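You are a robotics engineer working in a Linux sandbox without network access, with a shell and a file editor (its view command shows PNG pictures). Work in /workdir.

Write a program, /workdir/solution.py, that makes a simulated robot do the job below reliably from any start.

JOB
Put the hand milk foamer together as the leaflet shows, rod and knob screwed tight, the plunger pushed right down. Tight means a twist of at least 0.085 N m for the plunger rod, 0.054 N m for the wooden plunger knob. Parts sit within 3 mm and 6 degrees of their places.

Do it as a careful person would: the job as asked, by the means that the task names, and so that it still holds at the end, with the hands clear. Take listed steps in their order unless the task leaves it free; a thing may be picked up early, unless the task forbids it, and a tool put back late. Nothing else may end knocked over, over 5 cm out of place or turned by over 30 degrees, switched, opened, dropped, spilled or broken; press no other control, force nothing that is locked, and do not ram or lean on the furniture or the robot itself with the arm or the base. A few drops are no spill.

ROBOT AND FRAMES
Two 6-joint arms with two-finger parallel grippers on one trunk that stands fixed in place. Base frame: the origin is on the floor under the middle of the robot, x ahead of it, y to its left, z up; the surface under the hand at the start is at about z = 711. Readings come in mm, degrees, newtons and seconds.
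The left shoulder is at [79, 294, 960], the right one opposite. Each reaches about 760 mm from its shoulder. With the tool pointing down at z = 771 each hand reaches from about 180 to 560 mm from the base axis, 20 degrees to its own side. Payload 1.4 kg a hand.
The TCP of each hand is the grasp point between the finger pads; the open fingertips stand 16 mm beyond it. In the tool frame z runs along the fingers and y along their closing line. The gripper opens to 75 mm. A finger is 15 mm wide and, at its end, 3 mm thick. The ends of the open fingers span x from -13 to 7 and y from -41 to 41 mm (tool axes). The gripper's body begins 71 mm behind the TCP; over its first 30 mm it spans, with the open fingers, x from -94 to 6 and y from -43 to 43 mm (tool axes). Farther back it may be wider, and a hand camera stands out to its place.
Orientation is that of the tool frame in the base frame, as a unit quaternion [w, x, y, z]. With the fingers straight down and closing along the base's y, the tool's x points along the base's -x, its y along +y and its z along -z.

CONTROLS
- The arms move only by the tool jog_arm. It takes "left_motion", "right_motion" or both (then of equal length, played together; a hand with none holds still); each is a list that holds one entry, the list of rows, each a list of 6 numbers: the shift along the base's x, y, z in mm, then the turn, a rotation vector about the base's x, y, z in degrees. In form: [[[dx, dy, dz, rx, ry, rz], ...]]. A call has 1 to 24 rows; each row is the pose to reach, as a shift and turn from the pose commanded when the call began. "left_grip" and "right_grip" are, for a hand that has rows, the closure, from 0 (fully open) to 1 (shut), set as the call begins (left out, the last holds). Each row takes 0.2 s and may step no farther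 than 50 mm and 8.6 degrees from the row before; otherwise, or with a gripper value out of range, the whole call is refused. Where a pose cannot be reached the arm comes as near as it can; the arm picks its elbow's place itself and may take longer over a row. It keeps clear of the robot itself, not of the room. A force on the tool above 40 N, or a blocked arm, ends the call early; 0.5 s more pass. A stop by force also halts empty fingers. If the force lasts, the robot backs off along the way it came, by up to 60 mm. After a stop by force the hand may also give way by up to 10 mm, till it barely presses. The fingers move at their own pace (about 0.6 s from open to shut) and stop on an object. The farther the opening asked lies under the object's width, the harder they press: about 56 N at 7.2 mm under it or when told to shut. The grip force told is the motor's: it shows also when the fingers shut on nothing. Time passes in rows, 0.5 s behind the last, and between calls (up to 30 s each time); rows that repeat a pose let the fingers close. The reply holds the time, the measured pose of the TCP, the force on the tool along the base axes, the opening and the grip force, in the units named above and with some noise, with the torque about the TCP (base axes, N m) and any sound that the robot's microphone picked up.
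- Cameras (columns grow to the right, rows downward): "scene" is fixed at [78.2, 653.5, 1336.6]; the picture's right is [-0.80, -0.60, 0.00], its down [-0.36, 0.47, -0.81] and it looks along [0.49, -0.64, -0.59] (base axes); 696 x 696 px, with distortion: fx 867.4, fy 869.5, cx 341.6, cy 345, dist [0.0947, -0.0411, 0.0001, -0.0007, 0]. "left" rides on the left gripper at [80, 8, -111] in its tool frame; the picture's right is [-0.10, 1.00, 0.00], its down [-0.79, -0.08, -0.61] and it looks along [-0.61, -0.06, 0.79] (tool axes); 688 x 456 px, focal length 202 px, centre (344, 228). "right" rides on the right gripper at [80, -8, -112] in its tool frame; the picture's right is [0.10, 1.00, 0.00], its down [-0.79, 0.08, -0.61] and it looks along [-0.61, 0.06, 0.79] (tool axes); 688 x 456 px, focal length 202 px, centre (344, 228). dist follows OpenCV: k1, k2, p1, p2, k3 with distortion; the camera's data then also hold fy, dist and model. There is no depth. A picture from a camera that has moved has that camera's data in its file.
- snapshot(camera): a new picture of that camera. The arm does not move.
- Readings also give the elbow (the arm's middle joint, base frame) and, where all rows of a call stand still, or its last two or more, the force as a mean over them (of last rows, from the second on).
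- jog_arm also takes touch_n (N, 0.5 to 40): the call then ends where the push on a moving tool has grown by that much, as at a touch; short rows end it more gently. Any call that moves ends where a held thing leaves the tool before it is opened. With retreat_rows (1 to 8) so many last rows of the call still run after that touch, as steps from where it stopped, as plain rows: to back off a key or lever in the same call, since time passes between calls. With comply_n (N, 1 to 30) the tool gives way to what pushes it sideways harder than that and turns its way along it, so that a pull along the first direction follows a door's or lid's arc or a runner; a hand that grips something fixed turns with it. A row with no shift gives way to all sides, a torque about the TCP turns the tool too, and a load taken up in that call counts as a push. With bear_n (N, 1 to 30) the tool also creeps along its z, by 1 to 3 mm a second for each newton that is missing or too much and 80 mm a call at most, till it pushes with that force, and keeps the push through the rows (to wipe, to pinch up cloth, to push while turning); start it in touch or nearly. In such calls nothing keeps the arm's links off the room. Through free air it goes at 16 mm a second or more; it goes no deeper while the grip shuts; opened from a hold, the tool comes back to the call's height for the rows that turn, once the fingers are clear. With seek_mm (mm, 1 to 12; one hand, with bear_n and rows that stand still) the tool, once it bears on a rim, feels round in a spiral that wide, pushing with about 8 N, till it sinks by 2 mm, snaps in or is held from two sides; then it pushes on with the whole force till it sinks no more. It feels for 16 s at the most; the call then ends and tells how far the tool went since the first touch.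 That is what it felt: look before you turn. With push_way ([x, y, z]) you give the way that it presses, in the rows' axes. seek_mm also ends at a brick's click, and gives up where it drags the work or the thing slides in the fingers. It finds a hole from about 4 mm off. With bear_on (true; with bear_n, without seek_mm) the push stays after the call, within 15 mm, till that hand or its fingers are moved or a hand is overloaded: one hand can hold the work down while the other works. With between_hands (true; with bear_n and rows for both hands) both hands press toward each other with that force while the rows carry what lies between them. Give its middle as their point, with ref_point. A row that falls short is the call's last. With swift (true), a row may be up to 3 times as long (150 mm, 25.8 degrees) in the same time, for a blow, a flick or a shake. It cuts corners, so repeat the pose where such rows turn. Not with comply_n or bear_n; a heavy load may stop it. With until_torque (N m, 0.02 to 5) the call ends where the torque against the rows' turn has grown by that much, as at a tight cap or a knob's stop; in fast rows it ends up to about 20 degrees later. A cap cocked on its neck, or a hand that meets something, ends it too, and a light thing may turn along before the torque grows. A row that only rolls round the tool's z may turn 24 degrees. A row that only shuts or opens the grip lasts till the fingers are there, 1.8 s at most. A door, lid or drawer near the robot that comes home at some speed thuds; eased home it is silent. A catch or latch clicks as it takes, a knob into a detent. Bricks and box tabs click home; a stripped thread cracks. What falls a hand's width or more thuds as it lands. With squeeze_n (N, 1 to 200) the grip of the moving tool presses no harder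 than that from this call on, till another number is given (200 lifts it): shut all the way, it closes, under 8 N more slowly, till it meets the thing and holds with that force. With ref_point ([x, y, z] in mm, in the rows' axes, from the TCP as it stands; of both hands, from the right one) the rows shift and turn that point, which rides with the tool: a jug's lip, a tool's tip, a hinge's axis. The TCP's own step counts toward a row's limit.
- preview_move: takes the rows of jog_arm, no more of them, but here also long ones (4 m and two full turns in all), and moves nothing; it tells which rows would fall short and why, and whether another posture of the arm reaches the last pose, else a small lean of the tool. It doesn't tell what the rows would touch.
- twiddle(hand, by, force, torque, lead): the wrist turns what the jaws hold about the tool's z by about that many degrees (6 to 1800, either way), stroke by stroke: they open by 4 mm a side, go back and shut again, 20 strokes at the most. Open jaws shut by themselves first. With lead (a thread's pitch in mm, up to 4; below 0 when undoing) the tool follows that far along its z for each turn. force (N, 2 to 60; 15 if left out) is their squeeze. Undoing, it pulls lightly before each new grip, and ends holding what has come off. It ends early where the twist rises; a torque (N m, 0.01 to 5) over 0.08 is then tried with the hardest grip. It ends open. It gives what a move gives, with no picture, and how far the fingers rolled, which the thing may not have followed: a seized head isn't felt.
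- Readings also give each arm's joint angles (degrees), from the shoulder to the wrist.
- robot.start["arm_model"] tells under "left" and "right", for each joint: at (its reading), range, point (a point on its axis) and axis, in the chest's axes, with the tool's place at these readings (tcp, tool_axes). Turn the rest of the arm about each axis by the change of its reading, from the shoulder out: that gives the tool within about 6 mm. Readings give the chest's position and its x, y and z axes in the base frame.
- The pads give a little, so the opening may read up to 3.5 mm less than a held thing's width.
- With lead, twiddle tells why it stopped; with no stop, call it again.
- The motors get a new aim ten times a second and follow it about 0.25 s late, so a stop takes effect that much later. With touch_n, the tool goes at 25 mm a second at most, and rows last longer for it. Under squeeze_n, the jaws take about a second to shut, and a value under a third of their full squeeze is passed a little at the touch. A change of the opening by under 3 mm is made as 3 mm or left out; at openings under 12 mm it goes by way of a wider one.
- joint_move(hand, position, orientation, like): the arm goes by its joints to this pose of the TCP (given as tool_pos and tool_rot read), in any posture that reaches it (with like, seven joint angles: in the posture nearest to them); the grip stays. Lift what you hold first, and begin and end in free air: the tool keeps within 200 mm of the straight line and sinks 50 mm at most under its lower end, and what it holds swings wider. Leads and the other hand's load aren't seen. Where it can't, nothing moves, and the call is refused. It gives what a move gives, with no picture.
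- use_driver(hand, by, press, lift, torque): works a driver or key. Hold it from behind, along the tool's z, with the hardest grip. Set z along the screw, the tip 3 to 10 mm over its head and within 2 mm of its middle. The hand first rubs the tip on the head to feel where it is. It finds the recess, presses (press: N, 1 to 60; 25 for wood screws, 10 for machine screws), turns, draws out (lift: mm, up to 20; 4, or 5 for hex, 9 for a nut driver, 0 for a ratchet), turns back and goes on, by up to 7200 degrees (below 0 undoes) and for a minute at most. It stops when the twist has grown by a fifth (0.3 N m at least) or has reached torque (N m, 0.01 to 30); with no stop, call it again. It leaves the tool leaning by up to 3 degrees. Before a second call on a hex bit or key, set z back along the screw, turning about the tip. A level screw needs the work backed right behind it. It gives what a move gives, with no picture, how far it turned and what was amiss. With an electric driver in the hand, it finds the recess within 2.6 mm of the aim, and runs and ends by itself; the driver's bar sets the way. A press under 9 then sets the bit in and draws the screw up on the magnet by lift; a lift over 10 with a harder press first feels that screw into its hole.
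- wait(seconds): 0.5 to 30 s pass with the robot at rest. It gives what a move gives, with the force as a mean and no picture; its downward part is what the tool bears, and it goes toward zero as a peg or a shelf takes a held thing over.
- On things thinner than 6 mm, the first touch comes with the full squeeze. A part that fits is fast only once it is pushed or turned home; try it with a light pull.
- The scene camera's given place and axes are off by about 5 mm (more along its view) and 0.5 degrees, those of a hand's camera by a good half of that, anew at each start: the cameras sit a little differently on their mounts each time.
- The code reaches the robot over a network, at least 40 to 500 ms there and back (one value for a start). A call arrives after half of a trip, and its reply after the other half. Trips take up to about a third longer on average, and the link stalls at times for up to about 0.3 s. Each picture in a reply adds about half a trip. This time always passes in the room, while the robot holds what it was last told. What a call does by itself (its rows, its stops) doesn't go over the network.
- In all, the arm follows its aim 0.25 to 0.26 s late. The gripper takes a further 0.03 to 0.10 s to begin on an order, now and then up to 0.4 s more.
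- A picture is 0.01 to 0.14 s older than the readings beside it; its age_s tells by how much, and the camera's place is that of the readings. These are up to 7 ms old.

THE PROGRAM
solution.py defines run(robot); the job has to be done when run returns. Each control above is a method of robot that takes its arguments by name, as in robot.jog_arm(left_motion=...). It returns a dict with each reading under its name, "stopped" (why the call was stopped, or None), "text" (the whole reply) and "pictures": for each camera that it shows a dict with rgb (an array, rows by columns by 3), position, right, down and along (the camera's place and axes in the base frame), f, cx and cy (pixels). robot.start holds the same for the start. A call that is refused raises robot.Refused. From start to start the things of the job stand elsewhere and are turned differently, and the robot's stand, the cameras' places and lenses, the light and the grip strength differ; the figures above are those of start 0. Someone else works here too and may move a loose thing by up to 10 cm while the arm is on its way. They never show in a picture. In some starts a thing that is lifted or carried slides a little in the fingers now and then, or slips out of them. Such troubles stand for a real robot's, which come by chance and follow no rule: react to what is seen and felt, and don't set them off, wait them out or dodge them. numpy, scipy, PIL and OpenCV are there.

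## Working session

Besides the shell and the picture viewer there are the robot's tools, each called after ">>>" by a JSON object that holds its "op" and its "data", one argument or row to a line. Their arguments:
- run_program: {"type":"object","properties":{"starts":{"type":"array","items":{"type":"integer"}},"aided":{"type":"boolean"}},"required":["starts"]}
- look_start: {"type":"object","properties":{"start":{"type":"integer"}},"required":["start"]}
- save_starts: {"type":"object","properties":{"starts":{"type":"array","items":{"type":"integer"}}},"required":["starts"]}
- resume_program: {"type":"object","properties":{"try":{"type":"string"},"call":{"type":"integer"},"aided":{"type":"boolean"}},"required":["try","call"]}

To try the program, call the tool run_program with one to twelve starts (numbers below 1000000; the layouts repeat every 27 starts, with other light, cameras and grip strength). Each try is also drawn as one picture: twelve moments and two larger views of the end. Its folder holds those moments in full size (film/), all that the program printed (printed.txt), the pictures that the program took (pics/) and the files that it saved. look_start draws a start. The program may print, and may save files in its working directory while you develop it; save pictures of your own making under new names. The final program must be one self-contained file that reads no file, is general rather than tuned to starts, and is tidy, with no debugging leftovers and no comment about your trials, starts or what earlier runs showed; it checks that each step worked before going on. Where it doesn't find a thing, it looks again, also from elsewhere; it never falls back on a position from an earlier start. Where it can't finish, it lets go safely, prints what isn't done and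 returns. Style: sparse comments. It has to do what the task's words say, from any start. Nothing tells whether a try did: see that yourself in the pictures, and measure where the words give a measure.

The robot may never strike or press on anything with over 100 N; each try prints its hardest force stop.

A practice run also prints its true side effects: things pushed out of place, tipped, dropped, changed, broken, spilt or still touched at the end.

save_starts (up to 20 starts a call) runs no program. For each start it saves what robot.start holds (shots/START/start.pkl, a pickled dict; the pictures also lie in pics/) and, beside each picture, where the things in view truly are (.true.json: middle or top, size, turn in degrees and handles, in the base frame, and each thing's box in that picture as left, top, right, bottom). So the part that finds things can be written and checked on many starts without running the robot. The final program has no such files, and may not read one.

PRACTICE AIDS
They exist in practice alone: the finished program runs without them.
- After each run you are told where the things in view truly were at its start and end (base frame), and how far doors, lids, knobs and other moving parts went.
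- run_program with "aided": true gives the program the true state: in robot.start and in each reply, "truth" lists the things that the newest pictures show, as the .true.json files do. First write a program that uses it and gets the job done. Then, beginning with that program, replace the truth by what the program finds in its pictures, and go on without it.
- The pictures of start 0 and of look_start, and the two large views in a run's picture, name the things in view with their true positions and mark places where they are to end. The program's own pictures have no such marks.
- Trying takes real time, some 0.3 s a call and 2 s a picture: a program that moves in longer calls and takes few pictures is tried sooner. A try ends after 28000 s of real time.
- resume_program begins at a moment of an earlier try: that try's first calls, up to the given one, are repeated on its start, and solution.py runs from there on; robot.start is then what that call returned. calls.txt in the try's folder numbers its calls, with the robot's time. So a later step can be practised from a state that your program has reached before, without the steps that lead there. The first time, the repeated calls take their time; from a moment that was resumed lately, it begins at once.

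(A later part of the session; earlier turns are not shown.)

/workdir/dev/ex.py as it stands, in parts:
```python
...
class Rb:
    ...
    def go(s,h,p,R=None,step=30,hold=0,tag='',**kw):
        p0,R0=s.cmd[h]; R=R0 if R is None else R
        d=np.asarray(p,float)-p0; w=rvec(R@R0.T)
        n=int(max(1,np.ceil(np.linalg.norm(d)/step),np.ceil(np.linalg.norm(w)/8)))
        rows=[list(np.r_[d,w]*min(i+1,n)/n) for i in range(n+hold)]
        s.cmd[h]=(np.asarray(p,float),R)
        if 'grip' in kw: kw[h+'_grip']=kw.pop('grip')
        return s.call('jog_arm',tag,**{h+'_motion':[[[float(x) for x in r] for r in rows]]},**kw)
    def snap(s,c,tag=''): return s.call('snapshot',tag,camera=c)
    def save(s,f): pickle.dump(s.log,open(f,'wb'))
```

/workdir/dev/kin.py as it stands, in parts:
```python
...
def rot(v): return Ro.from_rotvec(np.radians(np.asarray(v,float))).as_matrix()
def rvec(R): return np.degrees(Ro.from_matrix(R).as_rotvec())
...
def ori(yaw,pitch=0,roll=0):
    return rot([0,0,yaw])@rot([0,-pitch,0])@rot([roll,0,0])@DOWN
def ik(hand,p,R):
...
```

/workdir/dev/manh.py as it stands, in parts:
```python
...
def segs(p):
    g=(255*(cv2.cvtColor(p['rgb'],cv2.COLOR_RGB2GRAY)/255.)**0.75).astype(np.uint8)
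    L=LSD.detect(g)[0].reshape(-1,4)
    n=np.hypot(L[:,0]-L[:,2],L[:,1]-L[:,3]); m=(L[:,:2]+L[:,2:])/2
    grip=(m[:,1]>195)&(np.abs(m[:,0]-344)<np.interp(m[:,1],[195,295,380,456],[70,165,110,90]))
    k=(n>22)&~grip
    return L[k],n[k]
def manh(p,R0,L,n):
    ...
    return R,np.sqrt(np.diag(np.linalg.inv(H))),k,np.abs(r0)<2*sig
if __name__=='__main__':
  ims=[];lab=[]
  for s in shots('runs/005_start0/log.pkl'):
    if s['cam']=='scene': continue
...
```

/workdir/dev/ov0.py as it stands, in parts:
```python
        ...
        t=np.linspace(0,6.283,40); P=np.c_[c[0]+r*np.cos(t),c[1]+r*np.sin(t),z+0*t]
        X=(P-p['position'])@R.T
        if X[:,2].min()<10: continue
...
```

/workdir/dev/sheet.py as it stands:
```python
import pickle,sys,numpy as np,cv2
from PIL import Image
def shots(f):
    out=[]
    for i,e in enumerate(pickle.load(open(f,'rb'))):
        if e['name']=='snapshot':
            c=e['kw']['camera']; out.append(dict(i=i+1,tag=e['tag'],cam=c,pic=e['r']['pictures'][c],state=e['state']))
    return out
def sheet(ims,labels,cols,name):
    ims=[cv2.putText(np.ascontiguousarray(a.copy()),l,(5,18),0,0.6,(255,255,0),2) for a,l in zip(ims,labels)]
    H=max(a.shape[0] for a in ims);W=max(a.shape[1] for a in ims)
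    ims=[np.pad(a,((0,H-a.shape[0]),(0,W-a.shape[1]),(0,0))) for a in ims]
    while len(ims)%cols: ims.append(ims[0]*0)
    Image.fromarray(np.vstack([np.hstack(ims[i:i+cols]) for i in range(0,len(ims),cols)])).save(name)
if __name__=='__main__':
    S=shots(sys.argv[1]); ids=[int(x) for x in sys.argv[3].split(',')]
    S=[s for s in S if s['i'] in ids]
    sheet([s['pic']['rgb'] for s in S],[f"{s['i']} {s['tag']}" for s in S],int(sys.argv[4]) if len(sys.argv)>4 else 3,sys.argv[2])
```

```bash
cd /workdir; cat > dev/lathe.py <<'E'
import numpy as np,cv2
from kin import *
# profile: counter-clockwise in (r,z), starting on the underside; third entry: 1 if the circle shows as an edge when both faces are seen
def profiles(P):
    g=lambda k:P[k]
    return {
 'plate':[(0,0,0),(26,0,0),(26,g('ph'),0),(g('sr'),g('ph'),0),(g('sr'),37,0),(0,37,0)],
 'disc':[(g('dh'),0,0),(g('dr'),0,0),(g('dr'),5,0),(g('di'),5,1),(g('di')-.01,5-g('dd'),1),(g('dhub')+.01,5-g('dd'),1),(g('dhub'),5,1),(g('dh'),5,0)],
 'spacer':[(g('sh'),0,0),(g('spr'),0,0),(g('spr'),10,0),(g('sh'),10,1)],
 'lid':[(g('lh'),0,0),(g('lp'),0,0),(g('lp'),g('lz1'),0),(g('lr'),g('lz1'),0),(g('lr'),g('lz2'),0),(g('lb'),g('lz3'),0),(g('lb'),26,0),(g('lh'),26,1)],
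 'knob':[(0,0,0),(g('k0'),0,0),(g('kr'),g('kz1'),0),(g('kr'),g('kz2'),0),(g('k3'),g('kz3'),0),(0,g('kz4'),0)],
 'holder':[(0,0,0),(g('hr'),0,0),(g('hr'),g('hh'),0),(g('hi'),g('hh'),1),(g('hi'),3,0),(0,3,0)],
 'stand':[(0,0,0),(g('str'),0,0),(g('str'),22,0),(8,22,0),(8,6,0),(0,6,0)],
 'rod':[(0,0,0),(g('rs'),0,0),(g('rs'),g('rz1'),0),(g('rr'),g('rz2'),0),(g('rr'),g('rz3'),0),(g('rt'),g('rz3')+.01,0),(g('rt'),133,0),(0,133,0)],
 'beaker':[(0,0,0),(g('br'),0,0),(g('br'),115,0),(0,115,0)],
 }
P0=dict(ph=11,sr=3,dh=3.7,dr=26,di=22,dd=1,dhub=7,sh=3.7,spr=9,lh=3.7,lp=27,lz1=7,lr=30.5,lz2=10,lb=11,lz3=15,k0=8,kr=13.5,kz1=9,kz2=16,k3=9,kz3=22.5,kz4=25,hr=34,hh=40,hi=32,str=23,rs=7,rz1=26,rz2=30,rr=3.5,rz3=123,rt=2.5,br=30,b1=45,b2=60)
def hidden(prof,X,c):
    """X (n,3) and the eye c in the part's frame."""
    d=c-X; a=np.array(prof,float)[:,:2]; b=np.roll(a,-1,0); k=(a[:,0]>0)|(b[:,0]>0); a,b=a[k],b[k]
    L=np.linalg.norm(d,axis=1)[:,None]
    A=(d[:,:2]**2).sum(1)[:,None];B=(d[:,:2]*X[:,:2]).sum(1)[:,None];C=(X[:,:2]**2).sum(1)[:,None]
    dz=b[:,1]-a[:,1]; flat=np.abs(dz)<1e-6
    with np.errstate(all='ignore'):
        t=(a[:,1]-X[:,2:])/d[:,2:]; r=np.sqrt(A*t*t+2*B*t+C)
        hit=flat&(t*L>.6)&(t<1)&((r-a[:,0])*(r-b[:,0])<0)
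        m=(b[:,0]-a[:,0])/np.where(flat,1,dz); r0=a[:,0]+m*(X[:,2:]-a[:,1]); r1=m*d[:,2:]
        qa,qb,qc=A-r1*r1,B-r0*r1,C-r0*r0; s=np.sqrt(qb*qb-qa*qc)
        for t in((-qb+s)/qa,(-qb-s)/qa):
            z=X[:,2:]+t*d[:,2:]
            hit|=~flat&(t*L>.6)&(t<1)&((z-a[:,1])*(z-b[:,1])<0)
    return hit.any(1)
def outline(prof,c,step):
    """edge samples: (vertex index, fraction along the next segment, azimuth), tangent"""
    a=np.array(prof,float); v=a[:,:2]; e=np.roll(v,-1,0)-v; l=np.linalg.norm(e,axis=1); n=np.c_[e[:,1],-e[:,0]]/l[:,None]
    cr,az=np.hypot(c[0],c[1]),np.arctan2(c[1],c[0]); out=[]
    for i,(r,z,show) in enumerate(a):
        if r>0:
            f=np.arange(0,2*np.pi,2*np.pi/max(10,int(2*np.pi*r/step)))
            F=[n[j,0]*(cr*np.cos(f-az)-r)+n[j,1]*(c[2]-z)>0 for j in(i-1,i)]
            convex=e[i-1,0]*e[i,1]-e[i-1,1]*e[i,0]>0
            k=((F[0]!=F[1])&convex)|(F[0]&F[1]&(show>0)); f=f[k]
            out.append(np.c_[0*f+i,0*f,f,-np.sin(f),np.cos(f),0*f,(F[0]&F[1])[k]])
        if abs(n[i,0])>1e-3 and max(r,r+e[i,0])>0 and n[i,0]>0:
            x=(r*n[i,0]-n[i,1]*(c[2]-z))/(n[i,0]*cr)
            m=int(l[i]/step)
            if abs(x)<1 and m>0:
                t=(np.arange(m)+.5)/m
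                for f in(az+np.arccos(x),az-np.arccos(x)):
                    out.append(np.c_[0*t+i,t,0*t+f,np.tile([e[i,0]*np.cos(f),e[i,0]*np.sin(f),e[i,1]]/l[i],(m,1)),0*t])
    o=np.vstack(out); X=points(prof,o)
    k=~hidden(prof,X,c)
    return o[k]
def points(prof,o):
    v=np.array(prof,float)[:,:2]; i=o[:,0].astype(int); p=v[i]+o[:,1:2]*(v[(i+1)%len(v)]-v[i])
    return np.c_[p[:,0]*np.cos(o[:,2]),p[:,0]*np.sin(o[:,2]),p[:,1]]
F=202.4;CX,CY=343.5,227.5
def proj(X,c,R):
    x=(X-c)@R
    return x[:,:2]/x[:,2:]*F+[CX,CY],x[:,2]
def prep(rgb):
    return cv2.GaussianBlur(rgb.astype(np.float32),(0,0),0.6)
def search(im,u,n,L,sig=None):
    s=np.arange(-L-1,L+1.01,.5,dtype=np.float32); t=np.c_[-n[:,1],n[:,0]]
    pr=0
    for k in(-1,0,1):
        m=((u+k*t)[:,None]+s[None,:,None]*n[:,None]).astype(np.float32)
        pr=pr+cv2.remap(im,m[...,0],m[...,1],cv2.INTER_CUBIC,borderMode=cv2.BORDER_REPLICATE)/3
    g=np.linalg.norm(pr[:,2:]-pr[:,:-2],axis=2); s=s[1:-1]
    pk=(g[:,1:-1]>=g[:,:-2])&(g[:,1:-1]>g[:,2:])
    sc=np.where(pk,g[:,1:-1]**.7*np.exp(-.5*(s[1:-1]/(sig or L*.6))**2),0)
    j=sc.argmax(1)+1; I=np.arange(len(u)); a,b,c=g[I,j-1],g[I,j],g[I,j+1]
    off=s[j]+.25*(a-c)/np.minimum(a-2*b+c,-1e-6)
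    return off,np.where(sc.max(1)>0,b,0)
E
cat > dev/ba0.py <<'E'
import sys; sys.path.insert(0,'dev')
from manh import *
from lathe import *
from scipy.optimize import least_squares
np.set_printoptions(precision=2,suppress=True,linewidth=170)
S=[s for s in shots('runs/005_start0/log.pkl') if s['cam']!='scene' and s['i']<=70]
OBJ={'plate':('plate',[420,278,711.]),'black':('disc',[422,25,733.]),'red':('disc',[423,-67,733.]),'spacer':('spacer',[409,109,711.]),'lid':('lid',[520,59,711.]),'stand':('stand',[565,-12,711.]),'rod':('rod',[565,-12,717.]),'knob':('knob',[467,-151,711.]),'holder':('holder',[545.7,166.4,711.])}
OBJ={k:(a,np.array(b)) for k,(a,b) in OBJ.items()}
GM={}
for h in('left','right'):
    A=np.stack([s['pic']['rgb'].astype(np.float32).mean(2) for s in S if s['cam']==h])
    m=((np.percentile(A,90,axis=0)<105)&(A.std(0)<22)).astype(np.uint8); m[:190]=0;m[:,:170]=0;m[:,520:]=0
    GM[h]=cv2.dilate(cv2.morphologyEx(m,cv2.MORPH_CLOSE,np.ones((5,5))),np.ones((9,9)))>0
P=dict(P0)
def samples(s,c,R):
    pr=profiles(P); out=[]
    for k,(t,o) in OBJ.items():
        if k=='black' and s['i']==44: continue
        d=np.linalg.norm(o-c)
        if d>420: continue
        sm=outline(pr[t],c-o,max(d/F*2,.8)); X=points(pr[t],sm)+o
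        u,z=proj(X,c,R); u2,_=proj(X+.01*sm[:,3:6],c,R); tt=u2-u; tt/=np.linalg.norm(tt,axis=1)[:,None]
        ok=(z>20)&(u[:,0]>4)&(u[:,0]<683)&(u[:,1]>4)&(u[:,1]<451)
        ok[ok]&=~GM[s['cam']][np.int32(u[ok,1]),np.int32(u[ok,0])]
        for k2,(t2,o2) in OBJ.items():
            if k2!=k and ok.any(): ok&=~hidden(pr[t2],X-o2,c-o2)
        if ok.sum()>5: out.append((k,sm[ok],X[ok],u[ok],np.c_[-tt[ok,1],tt[ok,0]]))
    return out
for s in S:
    p=s['pic']; R0=np.array([p['right'],p['down'],p['along']]).T
    s['R'],s['sd'],_,_=manh(p,R0,*segs(p)); s['Rm']=s['R'].copy(); s['im']=prep(p['rgb'])
    im=s['im']; gx=cv2.Sobel(im,-1,1,0)/8; gy=cv2.Sobel(im,-1,0,1)/8
    c=np.array(p['position'],float)
    for span,st,bl in((32,4,2.5),(5,1,1)):
        sm=samples(s,c,s['R']); X=np.vstack([a[2] for a in sm])[::2]; N=np.vstack([a[4] for a in sm])[::2]
        E=np.stack([cv2.GaussianBlur(np.minimum(np.linalg.norm(gx*np.cos(a)+gy*np.sin(a),axis=2),25),(0,0),bl) for a in np.arange(8)*np.pi/8])
        E=E-.6*np.roll(E,4,0)
        b=np.round(np.arctan2(N[:,1],N[:,0])/np.pi*8).astype(int)%8
        g=np.arange(-span,span+.1,st); D=np.stack(np.meshgrid(g,g,g),-1).reshape(-1,3)
        x=((X-c)@s['R'])[None]-(D@s['R'])[:,None]; u=x[...,:2]/x[...,2:]*F+[CX,CY]
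        sc=E[b,np.clip(u[...,1]+.5,0,455).astype(int),np.clip(u[...,0]+.5,0,687).astype(int)].mean(1)
        c=c+D[sc.argmax()]
    s['c']=c
names=list(OBJ); pk=[k for k in P if k not in('br','b1','b2','dr','kz4')]
for it,L in enumerate((4,3,3,2,2,1.5,1.5,1.5)):
    nS=len(S); n=6*nS+3*len(names)+len(pk); H=np.zeros((n,n)); gq=np.zeros(n); pr=profiles(P); allr=[]
    prs={k:profiles({**P,k:P[k]+.01}) for k in pk}
    for j,s in enumerate(S):
        s['res']=[]
        for k,sm,X,u,N in samples(s,s['c'],s['R']):
            off,g=search(s['im'],u,N,L); t=OBJ[k][0]
            x=(X-s['c'])@s['R']; dn=np.c_[N*F/x[:,2:],-F*(N*x[:,:2]).sum(1)/x[:,2]**2]@s['R'].T
            J=np.zeros((len(X),n)); J[:,6*j:6*j+3]=-dn; J[:,6*j+3:6*j+6]=-np.cross(X-s['c'],dn)*np.pi/180
            o=6*nS+3*names.index(k); J[:,o:o+3]=dn
            if it>1:
              for a,kk in enumerate(pk):
                if prs[kk][t]!=pr[t]: J[:,6*nS+3*len(names)+a]=((points(prs[kk][t],sm)-points(pr[t],sm))*dn).sum(1)/.01
            w=(g>5)*np.minimum(g/25,1)/(1+(off/(L*.3))**2)**2/.5**2
            z=np.flatnonzero(np.abs(J).sum(0)); Jz=J[:,z]
            H[np.ix_(z,z)]+=Jz.T@(w[:,None]*Jz); gq[z]+=Jz.T@(w*off); allr.append(np.abs(off[g>5])); s['res'].append((u,N,off,g))
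        I=np.arange(6*j+3,6*j+6); w=1/(s['sd']**2+.1**2); H[I,I]+=w; gq[I]+=w*rvec(s['Rm']@s['R'].T)
    if it==0: O0={k:v[1].copy() for k,v in OBJ.items()}
    for a,k in enumerate(names):
        I=6*nS+3*a+np.arange(3); w=1/np.array([.3,.3,.05 if k not in('black','red','rod') else .3])**2; H[I,I]+=w; gq[I]+=w*(O0[k]-OBJ[k][1])
    H+=np.eye(n)*.05; I=np.arange(n-len(pk),n); H[I,I]+=.5
    d=np.linalg.solve(H,gq)
    for j,s in enumerate(S): s['c']=s['c']+d[6*j:6*j+3]; s['R']=rot(d[6*j+3:6*j+6])@s['R']
    for a,k in enumerate(names): OBJ[k][1][:]+=d[6*nS+3*a:][:3]
    for a,k in enumerate(pk): P[k]+=d[6*nS+3*len(names)+a]
    print(it,np.median(np.concatenate(allr)))
print({k:round(float(v),2) for k,v in P.items()}); print({k:v[1] for k,v in OBJ.items()})
for s in S:
    print(s['i'],s['c']-s['pic']['position'],rvec(s['R']@s['Rm'].T),np.median(np.abs(np.concatenate([r[2] for r in s['res']]))).round(2))
pickle.dump(([{k:s[k] for k in('i','cam','c','R','state','pic','res')} for s in S],P,OBJ),open('dev/ba0.pkl','wb'))
E
time python3 dev/ba0.py
```

```text
0 0.5124642
1 0.33764112
2 0.29338127
3 0.22071876
4 0.20248404
5 0.19404975
6 0.18962798
7 0.18520418
{'ph': 8.69, 'sr': 2.96, 'dh': 3.25, 'dr': 26.0, 'di': 22.02, 'dd': 0.96, 'dhub': 6.92, 'sh': 3.3, 'spr': 8.88, 'lh': 3.26, 'lp': 24.99, 'lz1': 7.66, 'lr': 30.32, 'lz2': 10.76, 'lb': 10.69, 'lz3': 14.76, 'k0': 7.65, 'kr': 13.34, 'kz1': 9.11, 'kz2': 17.82, 'k3': 9.83, 'kz3': 22.71, 'kz4': 25.0, 'hr': 33.62, 'hh': 39.79, 'hi': 32.0, 'str': 22.45, 'rs': 7.06, 'rz1': 27.45, 'rz2': 30.69, 'rr': 3.2, 'rz3': 123.35, 'rt': 2.42, 'br': 30.0, 'b1': 45.0, 'b2': 60.0}
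{'plate': array([419.78, 278.81, 711.04]), 'black': array([422.26,  24.88, 732.8 ]), 'red': array([423.  , -67.77, 732.62]), 'spacer': array([408.97, 109.34, 710.9 ]), 'lid': array([519.99,  59.24, 710.97]), 'stand': array([564.95, -12.22, 710.99]), 'rod': array([565.12, -12.1 , 716.8 ]), 'knob': array([ 466.73, -151.53,  711.02]), 'holder': array([545.9 , 166.76, 711.1 ])}
2 [-0.85  1.07 12.23] [-0.07  0.04 -0.07] 0.2
4 [-1.51 -0.82 13.55] [-0.02 -0.05  0.02] 0.2
6 [-1.33 -0.84 13.71] [-0.06 -0.   -0.04] 0.15
8 [-2.51 -1.38 15.3 ] [-0.05  0.05 -0.04] 0.14
10 [-0.52 -0.9  12.48] [-0.02 -0.04 -0.06] 0.14
12 [-3.83  4.6   2.83] [-0.14 -0.    0.03] 0.24
14 [-2.2   3.68 -5.23] [ 0.01 -0.18 -0.05] 0.41
16 [-2.11  7.27  6.88] [-0.08  0.08  0.09] 0.22
18 [-3.49 -2.29  9.8 ] [ 0.01 -0.18 -0.05] 0.16
20 [-5.07 -1.22  6.98] [-0.13  0.05  0.37] 0.16
22 [-5.87 -0.67  6.09] [-0.09  0.03  0.16] 0.15
24 [-4.27  5.17  6.31] [-0.07 -0.    0.31] 0.17
26 [ 2.7   6.74 12.5 ] [-0.04  0.04 -0.04] 0.22
28 [ 2.14  6.9  12.87] [-0.05 -0.04 -0.09] 0.16
30 [ 1.06  4.31 12.  ] [-0.06 -0.   -0.04] 0.17
32 [-4.16 10.74 -0.59] [-0.02  0.   -0.1 ] 0.19
34 [-3.43 10.5  -0.46] [-0.08 -0.02  0.45] 0.21
36 [-1.81  5.81  9.52] [-0.    0.   -0.09] 0.19
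38 [ 4.19  8.06 10.73] [-0.07  0.19 -0.05] 0.18
40 [ 3.55  8.85 12.33] [-0.1  0.6 -0.1] 0.2
42 [-3.51 11.39 -2.02] [-0.01 -0.19  0.12] 0.2
44 [-1.22 13.38 -7.48] [-0.12 -0.14 -0.02] 0.22
46 [-4.21  8.53  0.1 ] [-0.01 -0.09  0.09] 0.22
48 [-1.36  1.06 10.59] [-0.05 -0.02  0.01] 0.26
50 [-1.14  2.72  7.94] [-0.08  0.02  0.08] 0.17
52 [-2.59  1.96  7.45] [ 0.   -0.16  0.06] 0.15
54 [-2.49  1.51  7.39] [0.03 0.01 0.04] 0.2
56 [-6.8  -0.71  3.85] [-0.08  0.16  0.09] 0.15
58 [-7.23 -1.12  1.79] [-0.01 -0.   -0.61] 0.22
60 [-5.94 -1.35  4.84] [-0.31  0.   -0.09] 0.14
62 [-3.58  2.88  6.07] [ 0.11 -0.05 -0.08] 0.12
64 [-3.95  3.08  5.53] [ 1.01 -0.41 -0.14] 0.23
66 [-9.02  0.16  4.24] [ 0.05  0.75 -0.08] 0.2
68 [-7.45 -1.21  5.87] [-0.02 -0.04 -0.04] 0.15
70 [-8.15 -6.74  3.74] [ 0.02 -0.15 -0.24] 0.24
real	0m17.911s
user	0m17.233s
sys	0m0.820s
```

```bash
cd /workdir; cat > dev/an0.py <<'E'
import sys; sys.path.insert(0,'dev')
from sheet import *
from lathe import *
np.set_printoptions(precision=2,suppress=True,linewidth=170)
S,P,OBJ=pickle.load(open('dev/ba0.pkl','rb'))
def mount(h):
    s=1 if h=='left' else -1
    R=np.array([[-0.0975*s,0.9952,0],[-0.7872,-0.0771*s,-0.6119],[-0.609,-0.0597*s,0.7909]]).T
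    u,_,v=np.linalg.svd(R); return np.array([80,7.8*s,-111.]),u@v
for s in S:
    h=s['cam']; t,M=mount(h); R=s['R']@M.T; p=s['c']-R@t
    q=np.delete(s['state'][h+'_joint angles'],2); qt=ik(h,p,R)
    print(s['i'],h[0],q,p-s['state'][h+'_tool_pos'],None if qt is None else qt-q)
D={s['i']:s for s in S}; ims=[];lab=[];size=480
for i,x,y,w in [(14,345,85,180),(34,325,175,90),(46,385,65,110),(46,340,150,70),(58,335,95,100),(24,340,155,100),(20,35,35,80),(46,130,80,150)]:
    s=D[i];k=size/w; M=np.array([[k,0,size/2-k*x],[0,k,size/2-k*y]])
    c=cv2.warpAffine(s['pic']['rgb'],M,(size,size),flags=cv2.INTER_CUBIC); c=(255*(c/255.)**0.7).astype(np.uint8)
    for u,N,off,g in s['res']:
        for a in u@M[:,:2].T+M[:,2]: cv2.circle(c,tuple(np.int32(a*16)),16,(0,255,0),-1,cv2.LINE_AA,4)
    ims.append(c[::-1,::-1]);lab.append(str(i))
sheet(ims,lab,4,'view/a.png')
E
python3 dev/an0.py
```

```text
2 l [14.  33.  79.7 67.3 90.4 14.1] [-5.17  2.98  7.62] [ 1.43  1.94 -4.17  5.58  2.96 -2.49]
4 l [ 3.4 33.5 88.2 57.8 90.5  3.5] [-6.98 -0.16  8.46] [ 1.73  1.19 -3.14  5.31  2.94 -2.04]
6 l [ 3.3 39.2 94.8 45.1 90.5  3.4] [-7.1  -0.22  8.29] [ 1.72  0.83 -2.78  5.33  2.89 -2.16]
8 l [ 3.3 41.1 95.8 40.1 92.1  3.5] [-7.71 -0.61  9.8 ] [ 1.78  0.38 -2.48  5.48  3.11 -2.05]
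10 l [ 3.3 40.7 95.8 44.6 90.6  3.5] [-5.99 -0.24  7.75] [ 1.73  0.88 -2.77  5.08  2.85 -2.17]
12 l [  0.8  23.7 130.7  -6.8  66.4 -32. ] [-7.08  4.68 -8.38] [ 0.93  0.97 -1.33  4.14  3.17 -2.75]
14 l [ -2.8  31.1 138.6 -36.5  46.7 -33.7] [ -0.97   3.09 -14.77] [ 0.79  1.6  -1.43  3.1   3.02 -2.61]
16 l [  3.4  16.6 116.9  22.5  72.6 -32.7] [-7.11  8.2  -3.68] [ 0.38  1.16 -1.8   4.53  2.96 -3.04]
18 l [ 0.4 57.5 43.6 78.8 89.7 -0.5] [-12.32  -2.16   2.59] [ 1.53  3.6  -6.24  7.56  2.77 -2.39]
20 l [ 0.2 33.5 93.7 28.5 89.8 -0.3] [-10.53  -2.06  -2.75] [ 1.62  1.06 -1.87  4.58  2.98 -2.24]
22 l [ 0.3 30.1 92.1 34.  89.8 -0.2] [-9.98 -1.05 -2.83] [ 1.51  1.31 -2.03  4.64  3.01 -2.3 ]
24 l [15.7 39.8 85.9 29.2 90.3  0.8] [-7.58  6.5  -2.38] [ 0.79  1.28 -2.36  4.84  2.95 -2.88]
26 l [27.5 42.9 79.4 57.3 90.2  7.7] [-1.52 10.07  7.81] [ 0.5   1.5  -3.76  5.54  3.1  -3.15]
28 l [27.7 51.  83.1 45.  90.1  7.8] [-2.22 10.91  7.49] [ 0.41  1.06 -3.17  5.57  3.23 -3.2 ]
30 l [26.8 59.3 67.4 52.5 90.1  6.9] [-3.43  7.45  7.05] [ 0.84  1.54 -4.    5.77  3.24 -3.04]
32 l [ 28.6  32.5 127.3 -23.6  96.    6.7] [-4.75 11.36 -9.21] [ 0.53  1.03 -1.39  4.21  3.09 -3.29]
34 l [ 29.5  39.4 111.6 -16.   96.7   6.8] [ -4.16  11.01 -10.04] [ 0.45  1.16 -1.61  4.23  2.95 -3.46]
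36 l [28.1 62.1 56.1 51.6 91.5  7.3] [-5.71  8.64  2.88] [ 0.84  2.05 -4.58  6.2   3.19 -3.18]
38 l [36.4 61.5 54.7 64.6 90.3  6.9] [ 0.44 13.17  5.94] [ 0.14  2.32 -5.08  6.27  3.34 -3.4 ]
40 l [36.5 62.4 56.3 60.  90.3  6.9] [-0.15 14.02  6.71] [ 0.11  1.95 -4.7   6.38  3.35 -3.4 ]
42 l [ 37.   39.5 109.8 -12.1 101.7  12.1] [ -3.88  12.75 -10.  ] [ 0.49  1.28 -1.42  3.94  3.38 -3.35]
44 l [ 39.1  40.1 126.4 -50.9 107.2   8.7] [  0.48  11.4  -16.05] [ 0.07  1.67 -1.54  3.58  2.49 -3.88]
46 l [34.6 42.6 86.7 10.7 96.1  7.3] [-5.44  9.91 -8.82] [ 0.7   1.3  -1.83  4.38  3.28 -3.29]
48 l [21.6 33.8 81.1 66.3 90.2 20.9] [-4.8   4.04  6.83] [ 1.42  1.92 -4.02  5.46  3.34 -2.35]
50 r [14.4 28.9 85.8 65.7 90.  14.3] [-0.89 -1.49  7.69] [-0.02 -0.36 -1.17  1.84  0.8   1.77]
52 r [19.6 53.9 65.9 60.3 89.9  0.5] [-1.33 -2.72  6.51] [-0.04 -0.73 -0.09  1.07  0.99  1.88]
54 r [19.6 56.8 67.1 55.4 89.9  0.4] [-1.47 -2.72  6.83] [-0.03 -0.86  0.14  0.99  0.99  1.87]
56 r [ 20.4  35.3 121.7 -20.7  90.5   0.4] [-5.74 -4.36  2.21] [-0.17 -1.35  1.38  0.55  0.62  1.54]
58 r [ 22.1  37.9 136.6 -59.5  91.9   0.9] [-5.9  -4.64  0.11] [-0.21 -0.94  1.53 -0.09  0.46  1.47]
60 r [ 33.   31.1 112.9   5.8  91.9   2.6] [-4.36 -5.46  4.02] [-0.09 -1.48  1.14  0.72  1.06  1.55]
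62 r [32.7 56.1 69.2 54.3 90.2  2.4] [-1.21 -1.2   5.46] [ 0.16 -0.8   0.17  0.81  1.12  1.88]
64 r [32.6 69.9 42.1 67.5 90.1  2.4] [-1.83 -0.99  5.14] [ 0.27 -0.61  0.11  0.78  1.28  1.87]
66 r [28.9 40.  93.   8.2 86.3 -4.5] [-7.32 -3.34  2.31] [ 0.38 -1.44  1.65  0.44  1.3   1.52]
68 r [ 29.1  13.2 111.   26.   84.9  -8.8] [-4.96 -5.04  4.45] [-0.01 -1.36  0.53  1.38  1.07  1.59]
70 r [ 35.3  19.3 110.7   7.7  61.1 -27.6] [-3.45 -8.47  0.55] [-0.36 -1.4   1.19  0.99  1.23  1.32]
```

View /workdir/view/a.png

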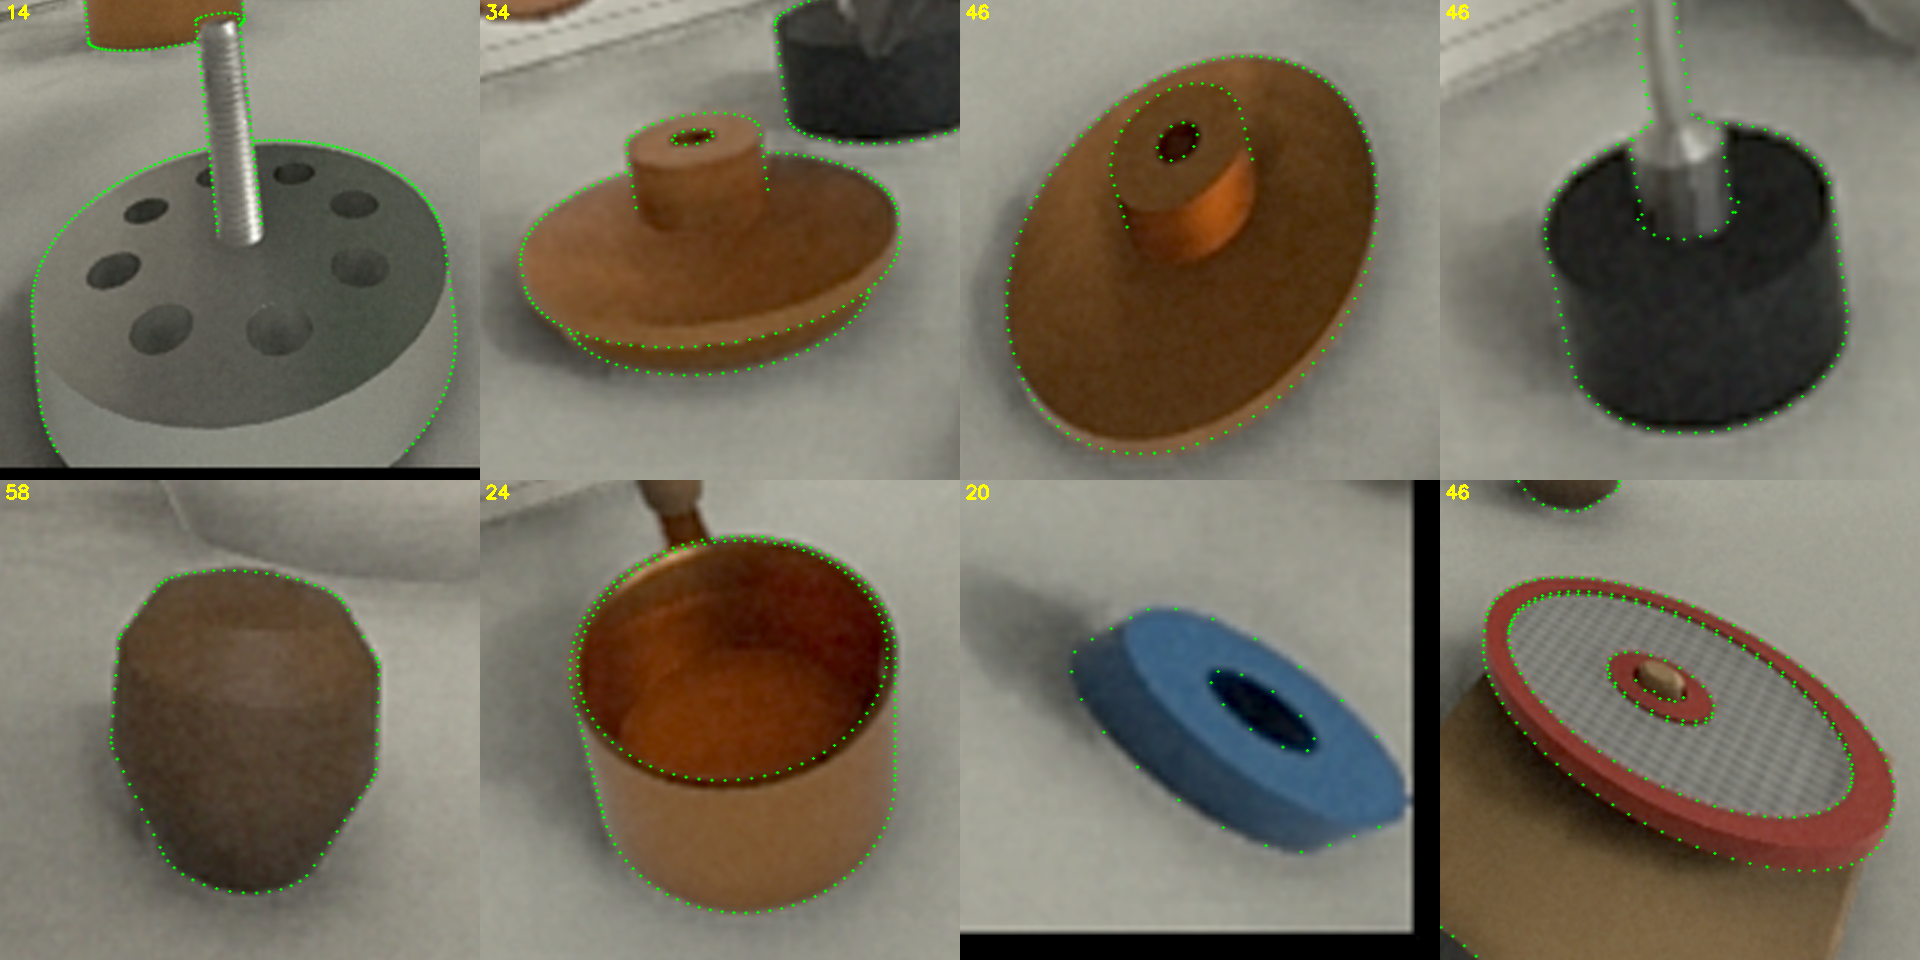

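```bash
cd /workdir; cat >> dev/kin.py <<'E'
E
python3 - <<'E'
import re
s=open('/workdir/dev/kin.py').read()
s=s.replace("if __name__","""def fk(hand,q,frames=False):
    s=1 if hand=='left' else -1
    ax=np.array([[0,0,-s],[0,1,0],[0,1,0],[0,1,0],[0,0,s],[-s,0,0]],float)
    off=np.array([[20,0,0],[0,0,264],[245,0,60],[74,0,0],[0,0,0],[166.3,0,-44]],float)
    p=np.array([60,300*s,960.]);R=np.eye(3);P=[];A=[]
    for a,o,x in zip(ax,off,np.asarray(q)-[0,0,90,0,90,0]):
        P.append(p);A.append(R@a);R=R@rot(a*x);p=p+R@o
    R=R@np.array([[0,0,1],[0,1,0],[-1,0,0.]])
    return (p,R,np.array(P),np.array(A)) if frames else (p,R)
def mount(h):
    s=1 if h=='left' else -1
    R=np.array([[-0.0975*s,0.9952,0],[-0.7872,-0.0771*s,-0.6119],[-0.609,-0.0597*s,0.7909]]).T
    u,_,v=np.linalg.svd(R); return np.array([80,7.8*s,-111.]),u@v
def gtorque(hand,q):
    p,R,P,A=fk(hand,q,True)
    com=[(P[1]+P[2])/2,(P[2]+P[3])/2,(P[3]+P[4])/2,P[4]+30*R[:,2],P[4]+90*R[:,2]]; m=[1.2,.9,.4,.35,.6]
    return np.array([sum(mm*9.81e-3*np.cross(c-P[j],[0,0,-1])@A[j] for c,mm in zip(com[max(j-1,0):],m[max(j-1,0):])) for j in range(6)])
if __name__""")
open('/workdir/dev/kin.py','w').write(s)
E
cat > dev/an1.py <<'E'
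import sys; sys.path.insert(0,'dev')
from sheet import *
from lathe import *
from scipy.optimize import least_squares
np.set_printoptions(precision=2,suppress=True,linewidth=170)
S,P,OBJ=pickle.load(open('dev/ba0.pkl','rb'))
log=pickle.load(open('runs/005_start0/log.pkl','rb'))
for h in('left','right'):
  D=[s for s in S if s['cam']==h and s['i']!=8]
  for s in D:
    st=s['state']; s['q']=np.delete(st[h+'_joint angles'],2); s['g']=gtorque(h,s['q'])
    s['qc']=ik(h,*log[s['i']-1]['cmd'][h])
    s['fkerr']=fk(h,s['q'])[0]-st[h+'_tool_pos']
    t,M=mount(h); R=np.array([s['pic'][k] for k in('right','down','along')]).T@M.T
    s['q']=ik(h,np.array(st[h+'_tool_pos']),R)
  print('fk err',np.abs([s['fkerr'] for s in D]).max(0))
  if h=='left':
    for s in D: print(s['i'],s['qc']-s['q'],s['g'])
  def res(x,use):
    x=x*use; out=[]
    for s in D:
        q=s['q']+x[:6]+x[18:24]*s['g']+x[24:30]*(s['q']-[0,40,90,20,90,0])/50+x[30:36]*np.tanh((s['qc']-s['q'])/.1)
        p,R=fk(h,q); t,M=mount(h)
        p=rot(x[15:18])@(p-[60,300*(1 if h=='left' else -1),960])+[60,300*(1 if h=='left' else -1),960]+x[12:15]; R=rot(x[15:18])@R
        c=p+R@(t+x[6:9]); Rc=R@rot(x[9:12])@M
        out.append(np.r_[s['c']-c,rvec(s['R']@Rc.T)*4])
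    return np.array(out)
  for name,idx in dict(off=range(6),offtool=range(9),offtoolrot=range(12),offbase=[*range(6),12,13,14],offtoolbase=range(15),offtool_sag=[*range(9),*range(18,24)],offtoolbase_sag=[*range(15),*range(18,24)],offtool_gain=[*range(9),*range(24,30)],offtool_sag_back=[*range(9),*range(18,24),*range(30,36)],all=range(36)).items():
    use=np.zeros(36);use[list(idx)]=1
    r=least_squares(lambda x:np.r_[res(x,use).ravel(),x*.03],np.zeros(36))
    e=res(r.x,use); print(h,name,np.sqrt((e**2).mean(0))/[1,1,1,4,4,4]); print('   ',r.x[use>0])
E
python3 dev/an1.py
```

```text
fk err [0.42 0.44 0.38]
2 [-0.1   0.81 -0.88  0.05 -0.3  -0.15] [ 0.    8.42  4.4  -0.   -0.    0.  ]
4 [-0.27 -0.07  0.6   0.01 -0.45 -0.37] [ 0.    8.32  4.25  0.01 -0.01 -0.  ]
6 [-0.18  0.74  0.55 -0.39 -0.45 -0.2 ] [ 0.    8.54  3.87  0.02 -0.01  0.  ]
10 [-0.15 -0.67 -0.53  0.21 -0.49 -0.27] [ 0.    8.53  3.72 -0.03 -0.01  0.  ]
12 [-0.26 -0.56  0.52 -0.56 -0.47 -0.23] [ 0.    6.55  3.58  0.76  0.21 -0.  ]
14 [-0.53  0.63  0.04  0.25 -0.65 -0.34] [0.   6.57 2.76 0.94 0.3  0.  ]
16 [ 0.16 -0.5  -0.78  0.31  0.19  0.03] [0.   6.56 4.45 0.59 0.17 0.  ]
18 [-0.22  1.19 -1.6   0.53  0.34  0.7 ] [ 0.   10.68  4.45  0.    0.   -0.  ]
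20 [-0.04 -1.51  2.17 -1.58  0.38  0.45] [ 0.    8.76  4.69  0.6   0.   -0.  ]
22 [-0.13 -0.66 -0.88  0.24  0.33  0.39] [ 0.    8.52  4.82  0.59  0.   -0.  ]
24 [ 0.32  1.07 -1.35  0.33  0.26  0.12] [ 0.    9.48  4.75  0.62 -0.    0.  ]
26 [ 0.35  0.82 -0.78  0.42 -0.05  0.25] [ 0.    9.26  4.23  0.01 -0.   -0.  ]
28 [ 0.2   0.7   0.8  -0.6  -0.04  0.12] [ 0.    9.6   3.87  0.02 -0.    0.  ]
30 [-0.25  1.3  -1.12  0.62 -0.06 -0.33] [ 0.   10.47  4.12  0.02 -0.    0.  ]
32 [ 0.29 -0.91  0.47 -0.34  0.32 -0.41] [ 0.    7.47  3.5   1.01 -0.05 -0.  ]
34 [ 0.3   0.79 -0.78  0.49  0.31  0.18] [ 0.    8.74  4.06  1.03 -0.05  0.  ]
36 [-0.23  1.11 -1.78  1.04 -0.01  0.48] [ 0.   11.1   4.57  0.26 -0.02  0.  ]
38 [ 0.25 -0.49 -1.03  0.78 -0.24 -0.25] [ 0.   10.82  4.33 -0.02 -0.   -0.  ]
40 [ 0.14  1.31  0.3  -0.28 -0.24 -0.28] [ 0.   10.88  4.34  0.03 -0.   -0.  ]
42 [ 0.34 -0.95  0.65 -0.49  0.5   0.3 ] [ 0.    8.8   4.11  0.99 -0.09 -0.  ]
44 [ 0.34  0.75  0.37 -0.4   0.42 -0.31] [ 0.    8.09  3.34  1.3  -0.08  0.  ]
46 [-0.18  0.98 -0.99  0.44 -0.02 -0.16] [ 0.    9.96  4.96  0.94 -0.05  0.  ]
48 [-0.17 -0.93 -0.78  0.49 -0.14  0.49] [ 0.    8.45  4.34 -0.03 -0.    0.  ]
left off [2.96 4.26 2.38 0.27 0.39 0.14]
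    [ 0.87  1.17 -2.33  4.95  3.18 -2.87]
left offtool [2.24 4.04 2.28 0.2  0.41 0.16]
    [ 0.28  1.83 -2.62  4.53  3.02 -3.47  0.31 -4.7  -4.52]
left offtoolrot [2.27 3.9  2.05 0.23 0.38 0.15]
    [ 0.23  2.12 -2.97  5.53  2.93 -1.38 -1.14 -0.4  -3.45 -0.1  -1.03  2.1 ]
left offbase [1.31 2.77 2.38 0.28 0.4  0.14]
    [ 0.95 -1.37  1.05  4.18  3.23 -2.82 11.1  -3.43 -4.39]
left offtoolbase [1.09 1.11 0.88 0.2  0.35 0.15]
    [ 0.55  0.35  0.74  3.06  3.37 -2.21  7.93  1.07 -4.3   0.24 -0.51  1.   15.98 -7.33  3.59]
left offtool_sag [2.07 3.97 1.88 0.22 0.4  0.22]
    [ 0.24  3.18 -3.34  4.41  3.05 -3.52  0.37 -5.01 -4.76 -0.   -0.14  0.16  0.24 -2.11  0.  ]
left offtoolbase_sag [0.91 1.03 0.85 0.16 0.31 0.14]
    [ 0.62 -1.48  0.77  3.45  3.41 -1.83  8.12  0.75 -3.53  0.28 -0.58  1.31 17.63 -6.35  0.69  0.    0.13  0.01  0.55  0.44  0.  ]
left offtool_gain [1.54 2.01 1.37 0.25 0.43 0.43]
    [ 1.14  2.55 -3.28  4.36  3.05 -3.29  2.21 -3.69 -7.51 -1.89 -0.72  0.06  0.03 -0.42 -0.97]
left offtool_sag_back [1.7  2.59 1.69 0.22 0.42 0.36]
    [ 0.09  3.32 -3.74  4.4   2.95 -3.6   0.73 -5.85 -5.67 -0.   -0.14  0.22  0.17 -1.81  0.   -0.47 -0.02  0.06 -0.04 -0.32  0.  ]
left all [0.61 0.46 0.66 0.1  0.22 0.11]
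    [ 0.24 -1.98  2.87  3.4   3.63 -2.01  6.92  0.84 -5.06  0.5  -0.82  1.14 16.56 -7.   -2.59 -0.31 -0.78 -0.24 -0.    0.28 -0.54  1.61  2.84 -0.    0.2  -1.1  -0.68  0.56
  0.32  0.31 -0.2  -0.07 -0.03 -0.09 -0.04 -0.01]
fk err [0.41 0.41 0.56]
right off [2.   1.72 1.69 0.18 0.16 0.19]
    [-0.   -1.17  0.91  0.7   0.99  1.67]
right offtool [1.02 1.01 0.7  0.18 0.14 0.18]
    [-0.02  0.06  0.16  0.16  0.98  1.64  1.    0.42 -6.97]
right offtoolrot [0.95 1.01 0.74 0.15 0.15 0.19]
    [-0.01  0.06  0.13  0.22  1.54  1.68  1.    0.72 -6.81 -0.57 -0.03 -0.03]
right offbase [1.44 1.5  1.89 0.23 0.18 0.18]
    [ 0.39 -0.88  1.29  0.05  1.11  2.02  1.84 -2.5   3.56]
right offtoolbase [0.6  0.99 0.77 0.16 0.11 0.18]
    [ 0.24  0.08 -0.36  0.31  1.15  1.96  0.29  0.92 -8.07 -0.09  0.34 -0.09 -0.87 -3.35 -2.58]
right offtool_sag [0.74 1.07 0.65 0.12 0.12 0.16]
    [ 0.11 -0.19 -0.58  0.07  0.97  1.74  1.34 -0.6  -7.01 -0.    0.03  0.14  0.38  1.75  0.  ]
right offtoolbase_sag [0.4  1.02 0.66 0.14 0.09 0.16]
    [ 0.26  0.17 -1.18  0.38  0.45  1.42  0.19  0.44 -7.95  0.57  0.09  0.45 -1.35 -2.57 -2.24  0.    0.01  0.16  0.36  2.1   0.  ]
right offtool_gain [0.89 0.87 0.62 0.15 0.11 0.16]
    [-0.47  0.09  0.02  0.26  0.93  1.65  1.44  0.24 -6.92  0.91  0.08  0.01 -0.1  -0.99 -0.37]
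right offtool_sag_back [0.64 0.7  0.62 0.12 0.12 0.13]
    [ 0.08 -0.23 -0.52  0.08  0.9   1.65  1.32 -0.19 -6.78  0.    0.03  0.13  0.36  0.84  0.   -0.15 -0.01 -0.   -0.05 -0.13 -0.08]
right all [0.38 0.35 0.27 0.08 0.07 0.07]
    [ 0.09  2.19 -0.87  0.05 -0.09  1.76  0.73  0.66 -6.57  0.68  0.04  0.23 -0.31 -2.6  -0.74  0.13 -1.44  0.09  0.   -0.08  0.14  0.5   2.41 -0.    0.12  0.59  0.23  0.26
  0.33 -0.33 -0.15 -0.04  0.02 -0.07  0.03  0.  ]
```

```bash
cd /workdir; cat > solution.py <<'E'
import sys,os
sys.path.insert(0,'/workdir/dev')
from ex import *
def run(robot):
    b=Rb(robot); L='left'
    b.go(L,[420,200,900],ori(0))
    p0=np.array([480,100,800.]);R0=ori(-25,15)
    b.go(L,p0+[0,0,60],R0); b.go(L,p0,R0,hold=2); b.snap(L,'a')
    q0=ik(L,p0,R0)
    for j in range(6):
        for d in (.4,.8,1.2,1.6,1.2,.8,.4,0,-.4,-.8,-1.2,-1.6,-.8,0):
            q=q0.copy(); q[j]+=d*(1.5 if j in(1,2) else 1)
            b.go(L,*fk(L,q),hold=1); b.snap(L,f'j{j} {d}')
    b.save('log.pkl')
E
cat > dev/loc0.py <<'E'
import sys; sys.path.insert(0,'dev')
from manh import *
from lathe import *
np.set_printoptions(precision=2,suppress=True,linewidth=170)
S0,P,OBJ=pickle.load(open('dev/ba0.pkl','rb'))
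src=open('dev/ba0.py').read()
S=[s for s in shots('runs/005_start0/log.pkl') if s['cam']!='scene' and s['i']<=70]
exec(src[src.index('GM={}'):src.index('P=dict(P0)')]); exec(src[src.index('def samples'):src.index('for s in S:\n    p=s')])
def track(s,c,R,Ls=(5,4,3,2,1.5,1.5)):
    im=prep(s['pic']['rgb'])
    for L in Ls:
        H=np.eye(6)*.01;gq=np.zeros(6)
        for k,sm,X,u,N in samples(s,c,R):
            off,g=search(im,u,N,L)
            x=(X-c)@R; dn=np.c_[N*F/x[:,2:],-F*(N*x[:,:2]).sum(1)/x[:,2]**2]@R.T
            J=np.c_[-dn,-np.cross(X-c,dn)*np.pi/180]
            w=(g>5)*np.minimum(g/25,1)/(1+(off/(L*.3))**2)**2/.5**2
            H+=J.T@(w[:,None]*J);gq+=J.T@(w*off)
        d=np.linalg.solve(H,gq); c=c+d[:3];R=rot(d[3:])@R
    return c,R
if __name__=='__main__':
  f=sys.argv[1]; log=pickle.load(open(f,'rb')); ref=[s for s in S0 if s['i']==36][0]
  Rof=lambda p:np.array([p[k] for k in('right','down','along')]).T
  dc=ref['c']-ref['pic']['position']; dR=ref['R']@Rof(ref['pic']).T; out=[]
  for s in shots(f):
    p=s['pic']; s['i0']=s['i']; s['i']=0
    c,R=track(s,p['position']+dc,dR@Rof(p),(8,6,5,4,3,2,2,1.5,1.5) if not out else (4,3,2,1.5,1.5)); dc=c-p['position'];dR=R@Rof(p).T
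    t,M=mount('left'); Rt=R@M.T; qt=ik('left',c-Rt@t,Rt); q=np.delete(s['state']['left_joint angles'],2); qc=ik('left',*log[s['i0']-1]['cmd']['left'])
    out.append((s['tag'],qc,q,qt,dc,rvec(dR)))
  pickle.dump(out,open('dev/loc0.pkl','wb'))
  a=out[0]
  for tag,qc,q,qt,dc,dr in out:
    j=int(tag[1]) if tag[0]=='j' else 0
    print(tag,'cmd %.2f read %.2f true %.2f'%((qc-a[1])[j],(q-a[1])[j],(qt-a[3]+a[2]-a[1])[j]),'| e',(qc-q).round(1),dc-a[4],dr-a[5])
E
```

```text
(no output)
```

>>> {"op": "run_program", "data": {
  "starts": [0]
}}

```text
start 0: the program ran to its end; ended at 102 s after 172 calls; force stops 0; side effects: none; picture: runs/006_start0/film.png
truly, at the start (base frame, mm): copper beaker holder middle [563.0, 164.0, 758.0], turned -8.0 degrees; foamer beaker middle [513.0, 299.0, 768.0], turned 4.0 degrees; plunger foot plate middle [420.0, 278.0, 729.0], turned 51.0 degrees; black mesh disc middle [422.0, 25.0, 735.0], turned -89.0 degrees; blue spacer middle [409.0, 109.0, 716.0], turned -12.0 degrees; red mesh disc middle [423.0, -67.0, 735.0], turned -89.0 degrees; copper foamer lid middle [520.0, 59.0, 724.0], turned -79.0 degrees; plunger rod middle [565.0, -12.0, 783.0], turned -90.0 degrees; wooden plunger knob middle [467.0, -151.0, 723.0], turned -9.0 degrees; disc rest middle [423.0, -21.0, 726.0], turned -89.0 degrees; pebble middle [588.0, -160.0, 797.0], turned -70.0 degrees; rod stand middle [565.0, -12.0, 722.0], turned -90.0 degrees; pebble middle [610.0, -168.0, 797.0], turned -75.0 degrees; pebble middle [574.0, -119.0, 798.0], turned -61.0 degrees; bamboo plant middle [630.0, -137.0, 1018.0], turned -80.0 degrees; pebble middle [588.0, -100.0, 797.0], turned -4.0 degrees
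truly, at the end (base frame, mm): copper beaker holder middle [563.0, 164.0, 758.0], turned -8.0 degrees; foamer beaker middle [513.0, 299.0, 768.0], turned 4.0 degrees; plunger foot plate middle [420.0, 278.0, 729.0], turned 51.0 degrees; black mesh disc middle [422.0, 25.0, 735.0], turned -89.0 degrees; blue spacer middle [409.0, 109.0, 716.0], turned -12.0 degrees; red mesh disc middle [423.0, -67.0, 735.0], turned -89.0 degrees; copper foamer lid middle [520.0, 59.0, 724.0], turned -79.0 degrees; plunger rod middle [565.0, -12.0, 783.0], turned -90.0 degrees; wooden plunger knob middle [467.0, -151.0, 723.0], turned -9.0 degrees; disc rest middle [423.0, -21.0, 726.0], turned -89.0 degrees; rod stand middle [565.0, -12.0, 722.0], turned -90.0 degrees; pebble middle [588.0, -100.0, 797.0], turned -4.0 degrees; pebble middle [610.0, -93.0, 798.0], turned -12.0 degrees; pebble middle [574.0, -119.0, 798.0], turned -61.0 degrees; leaflet middle [754.0, 138.0, 844.0], turned -90.0 degrees; pebble middle [574.0, -142.0, 798.0], turned 42.0 degrees
```

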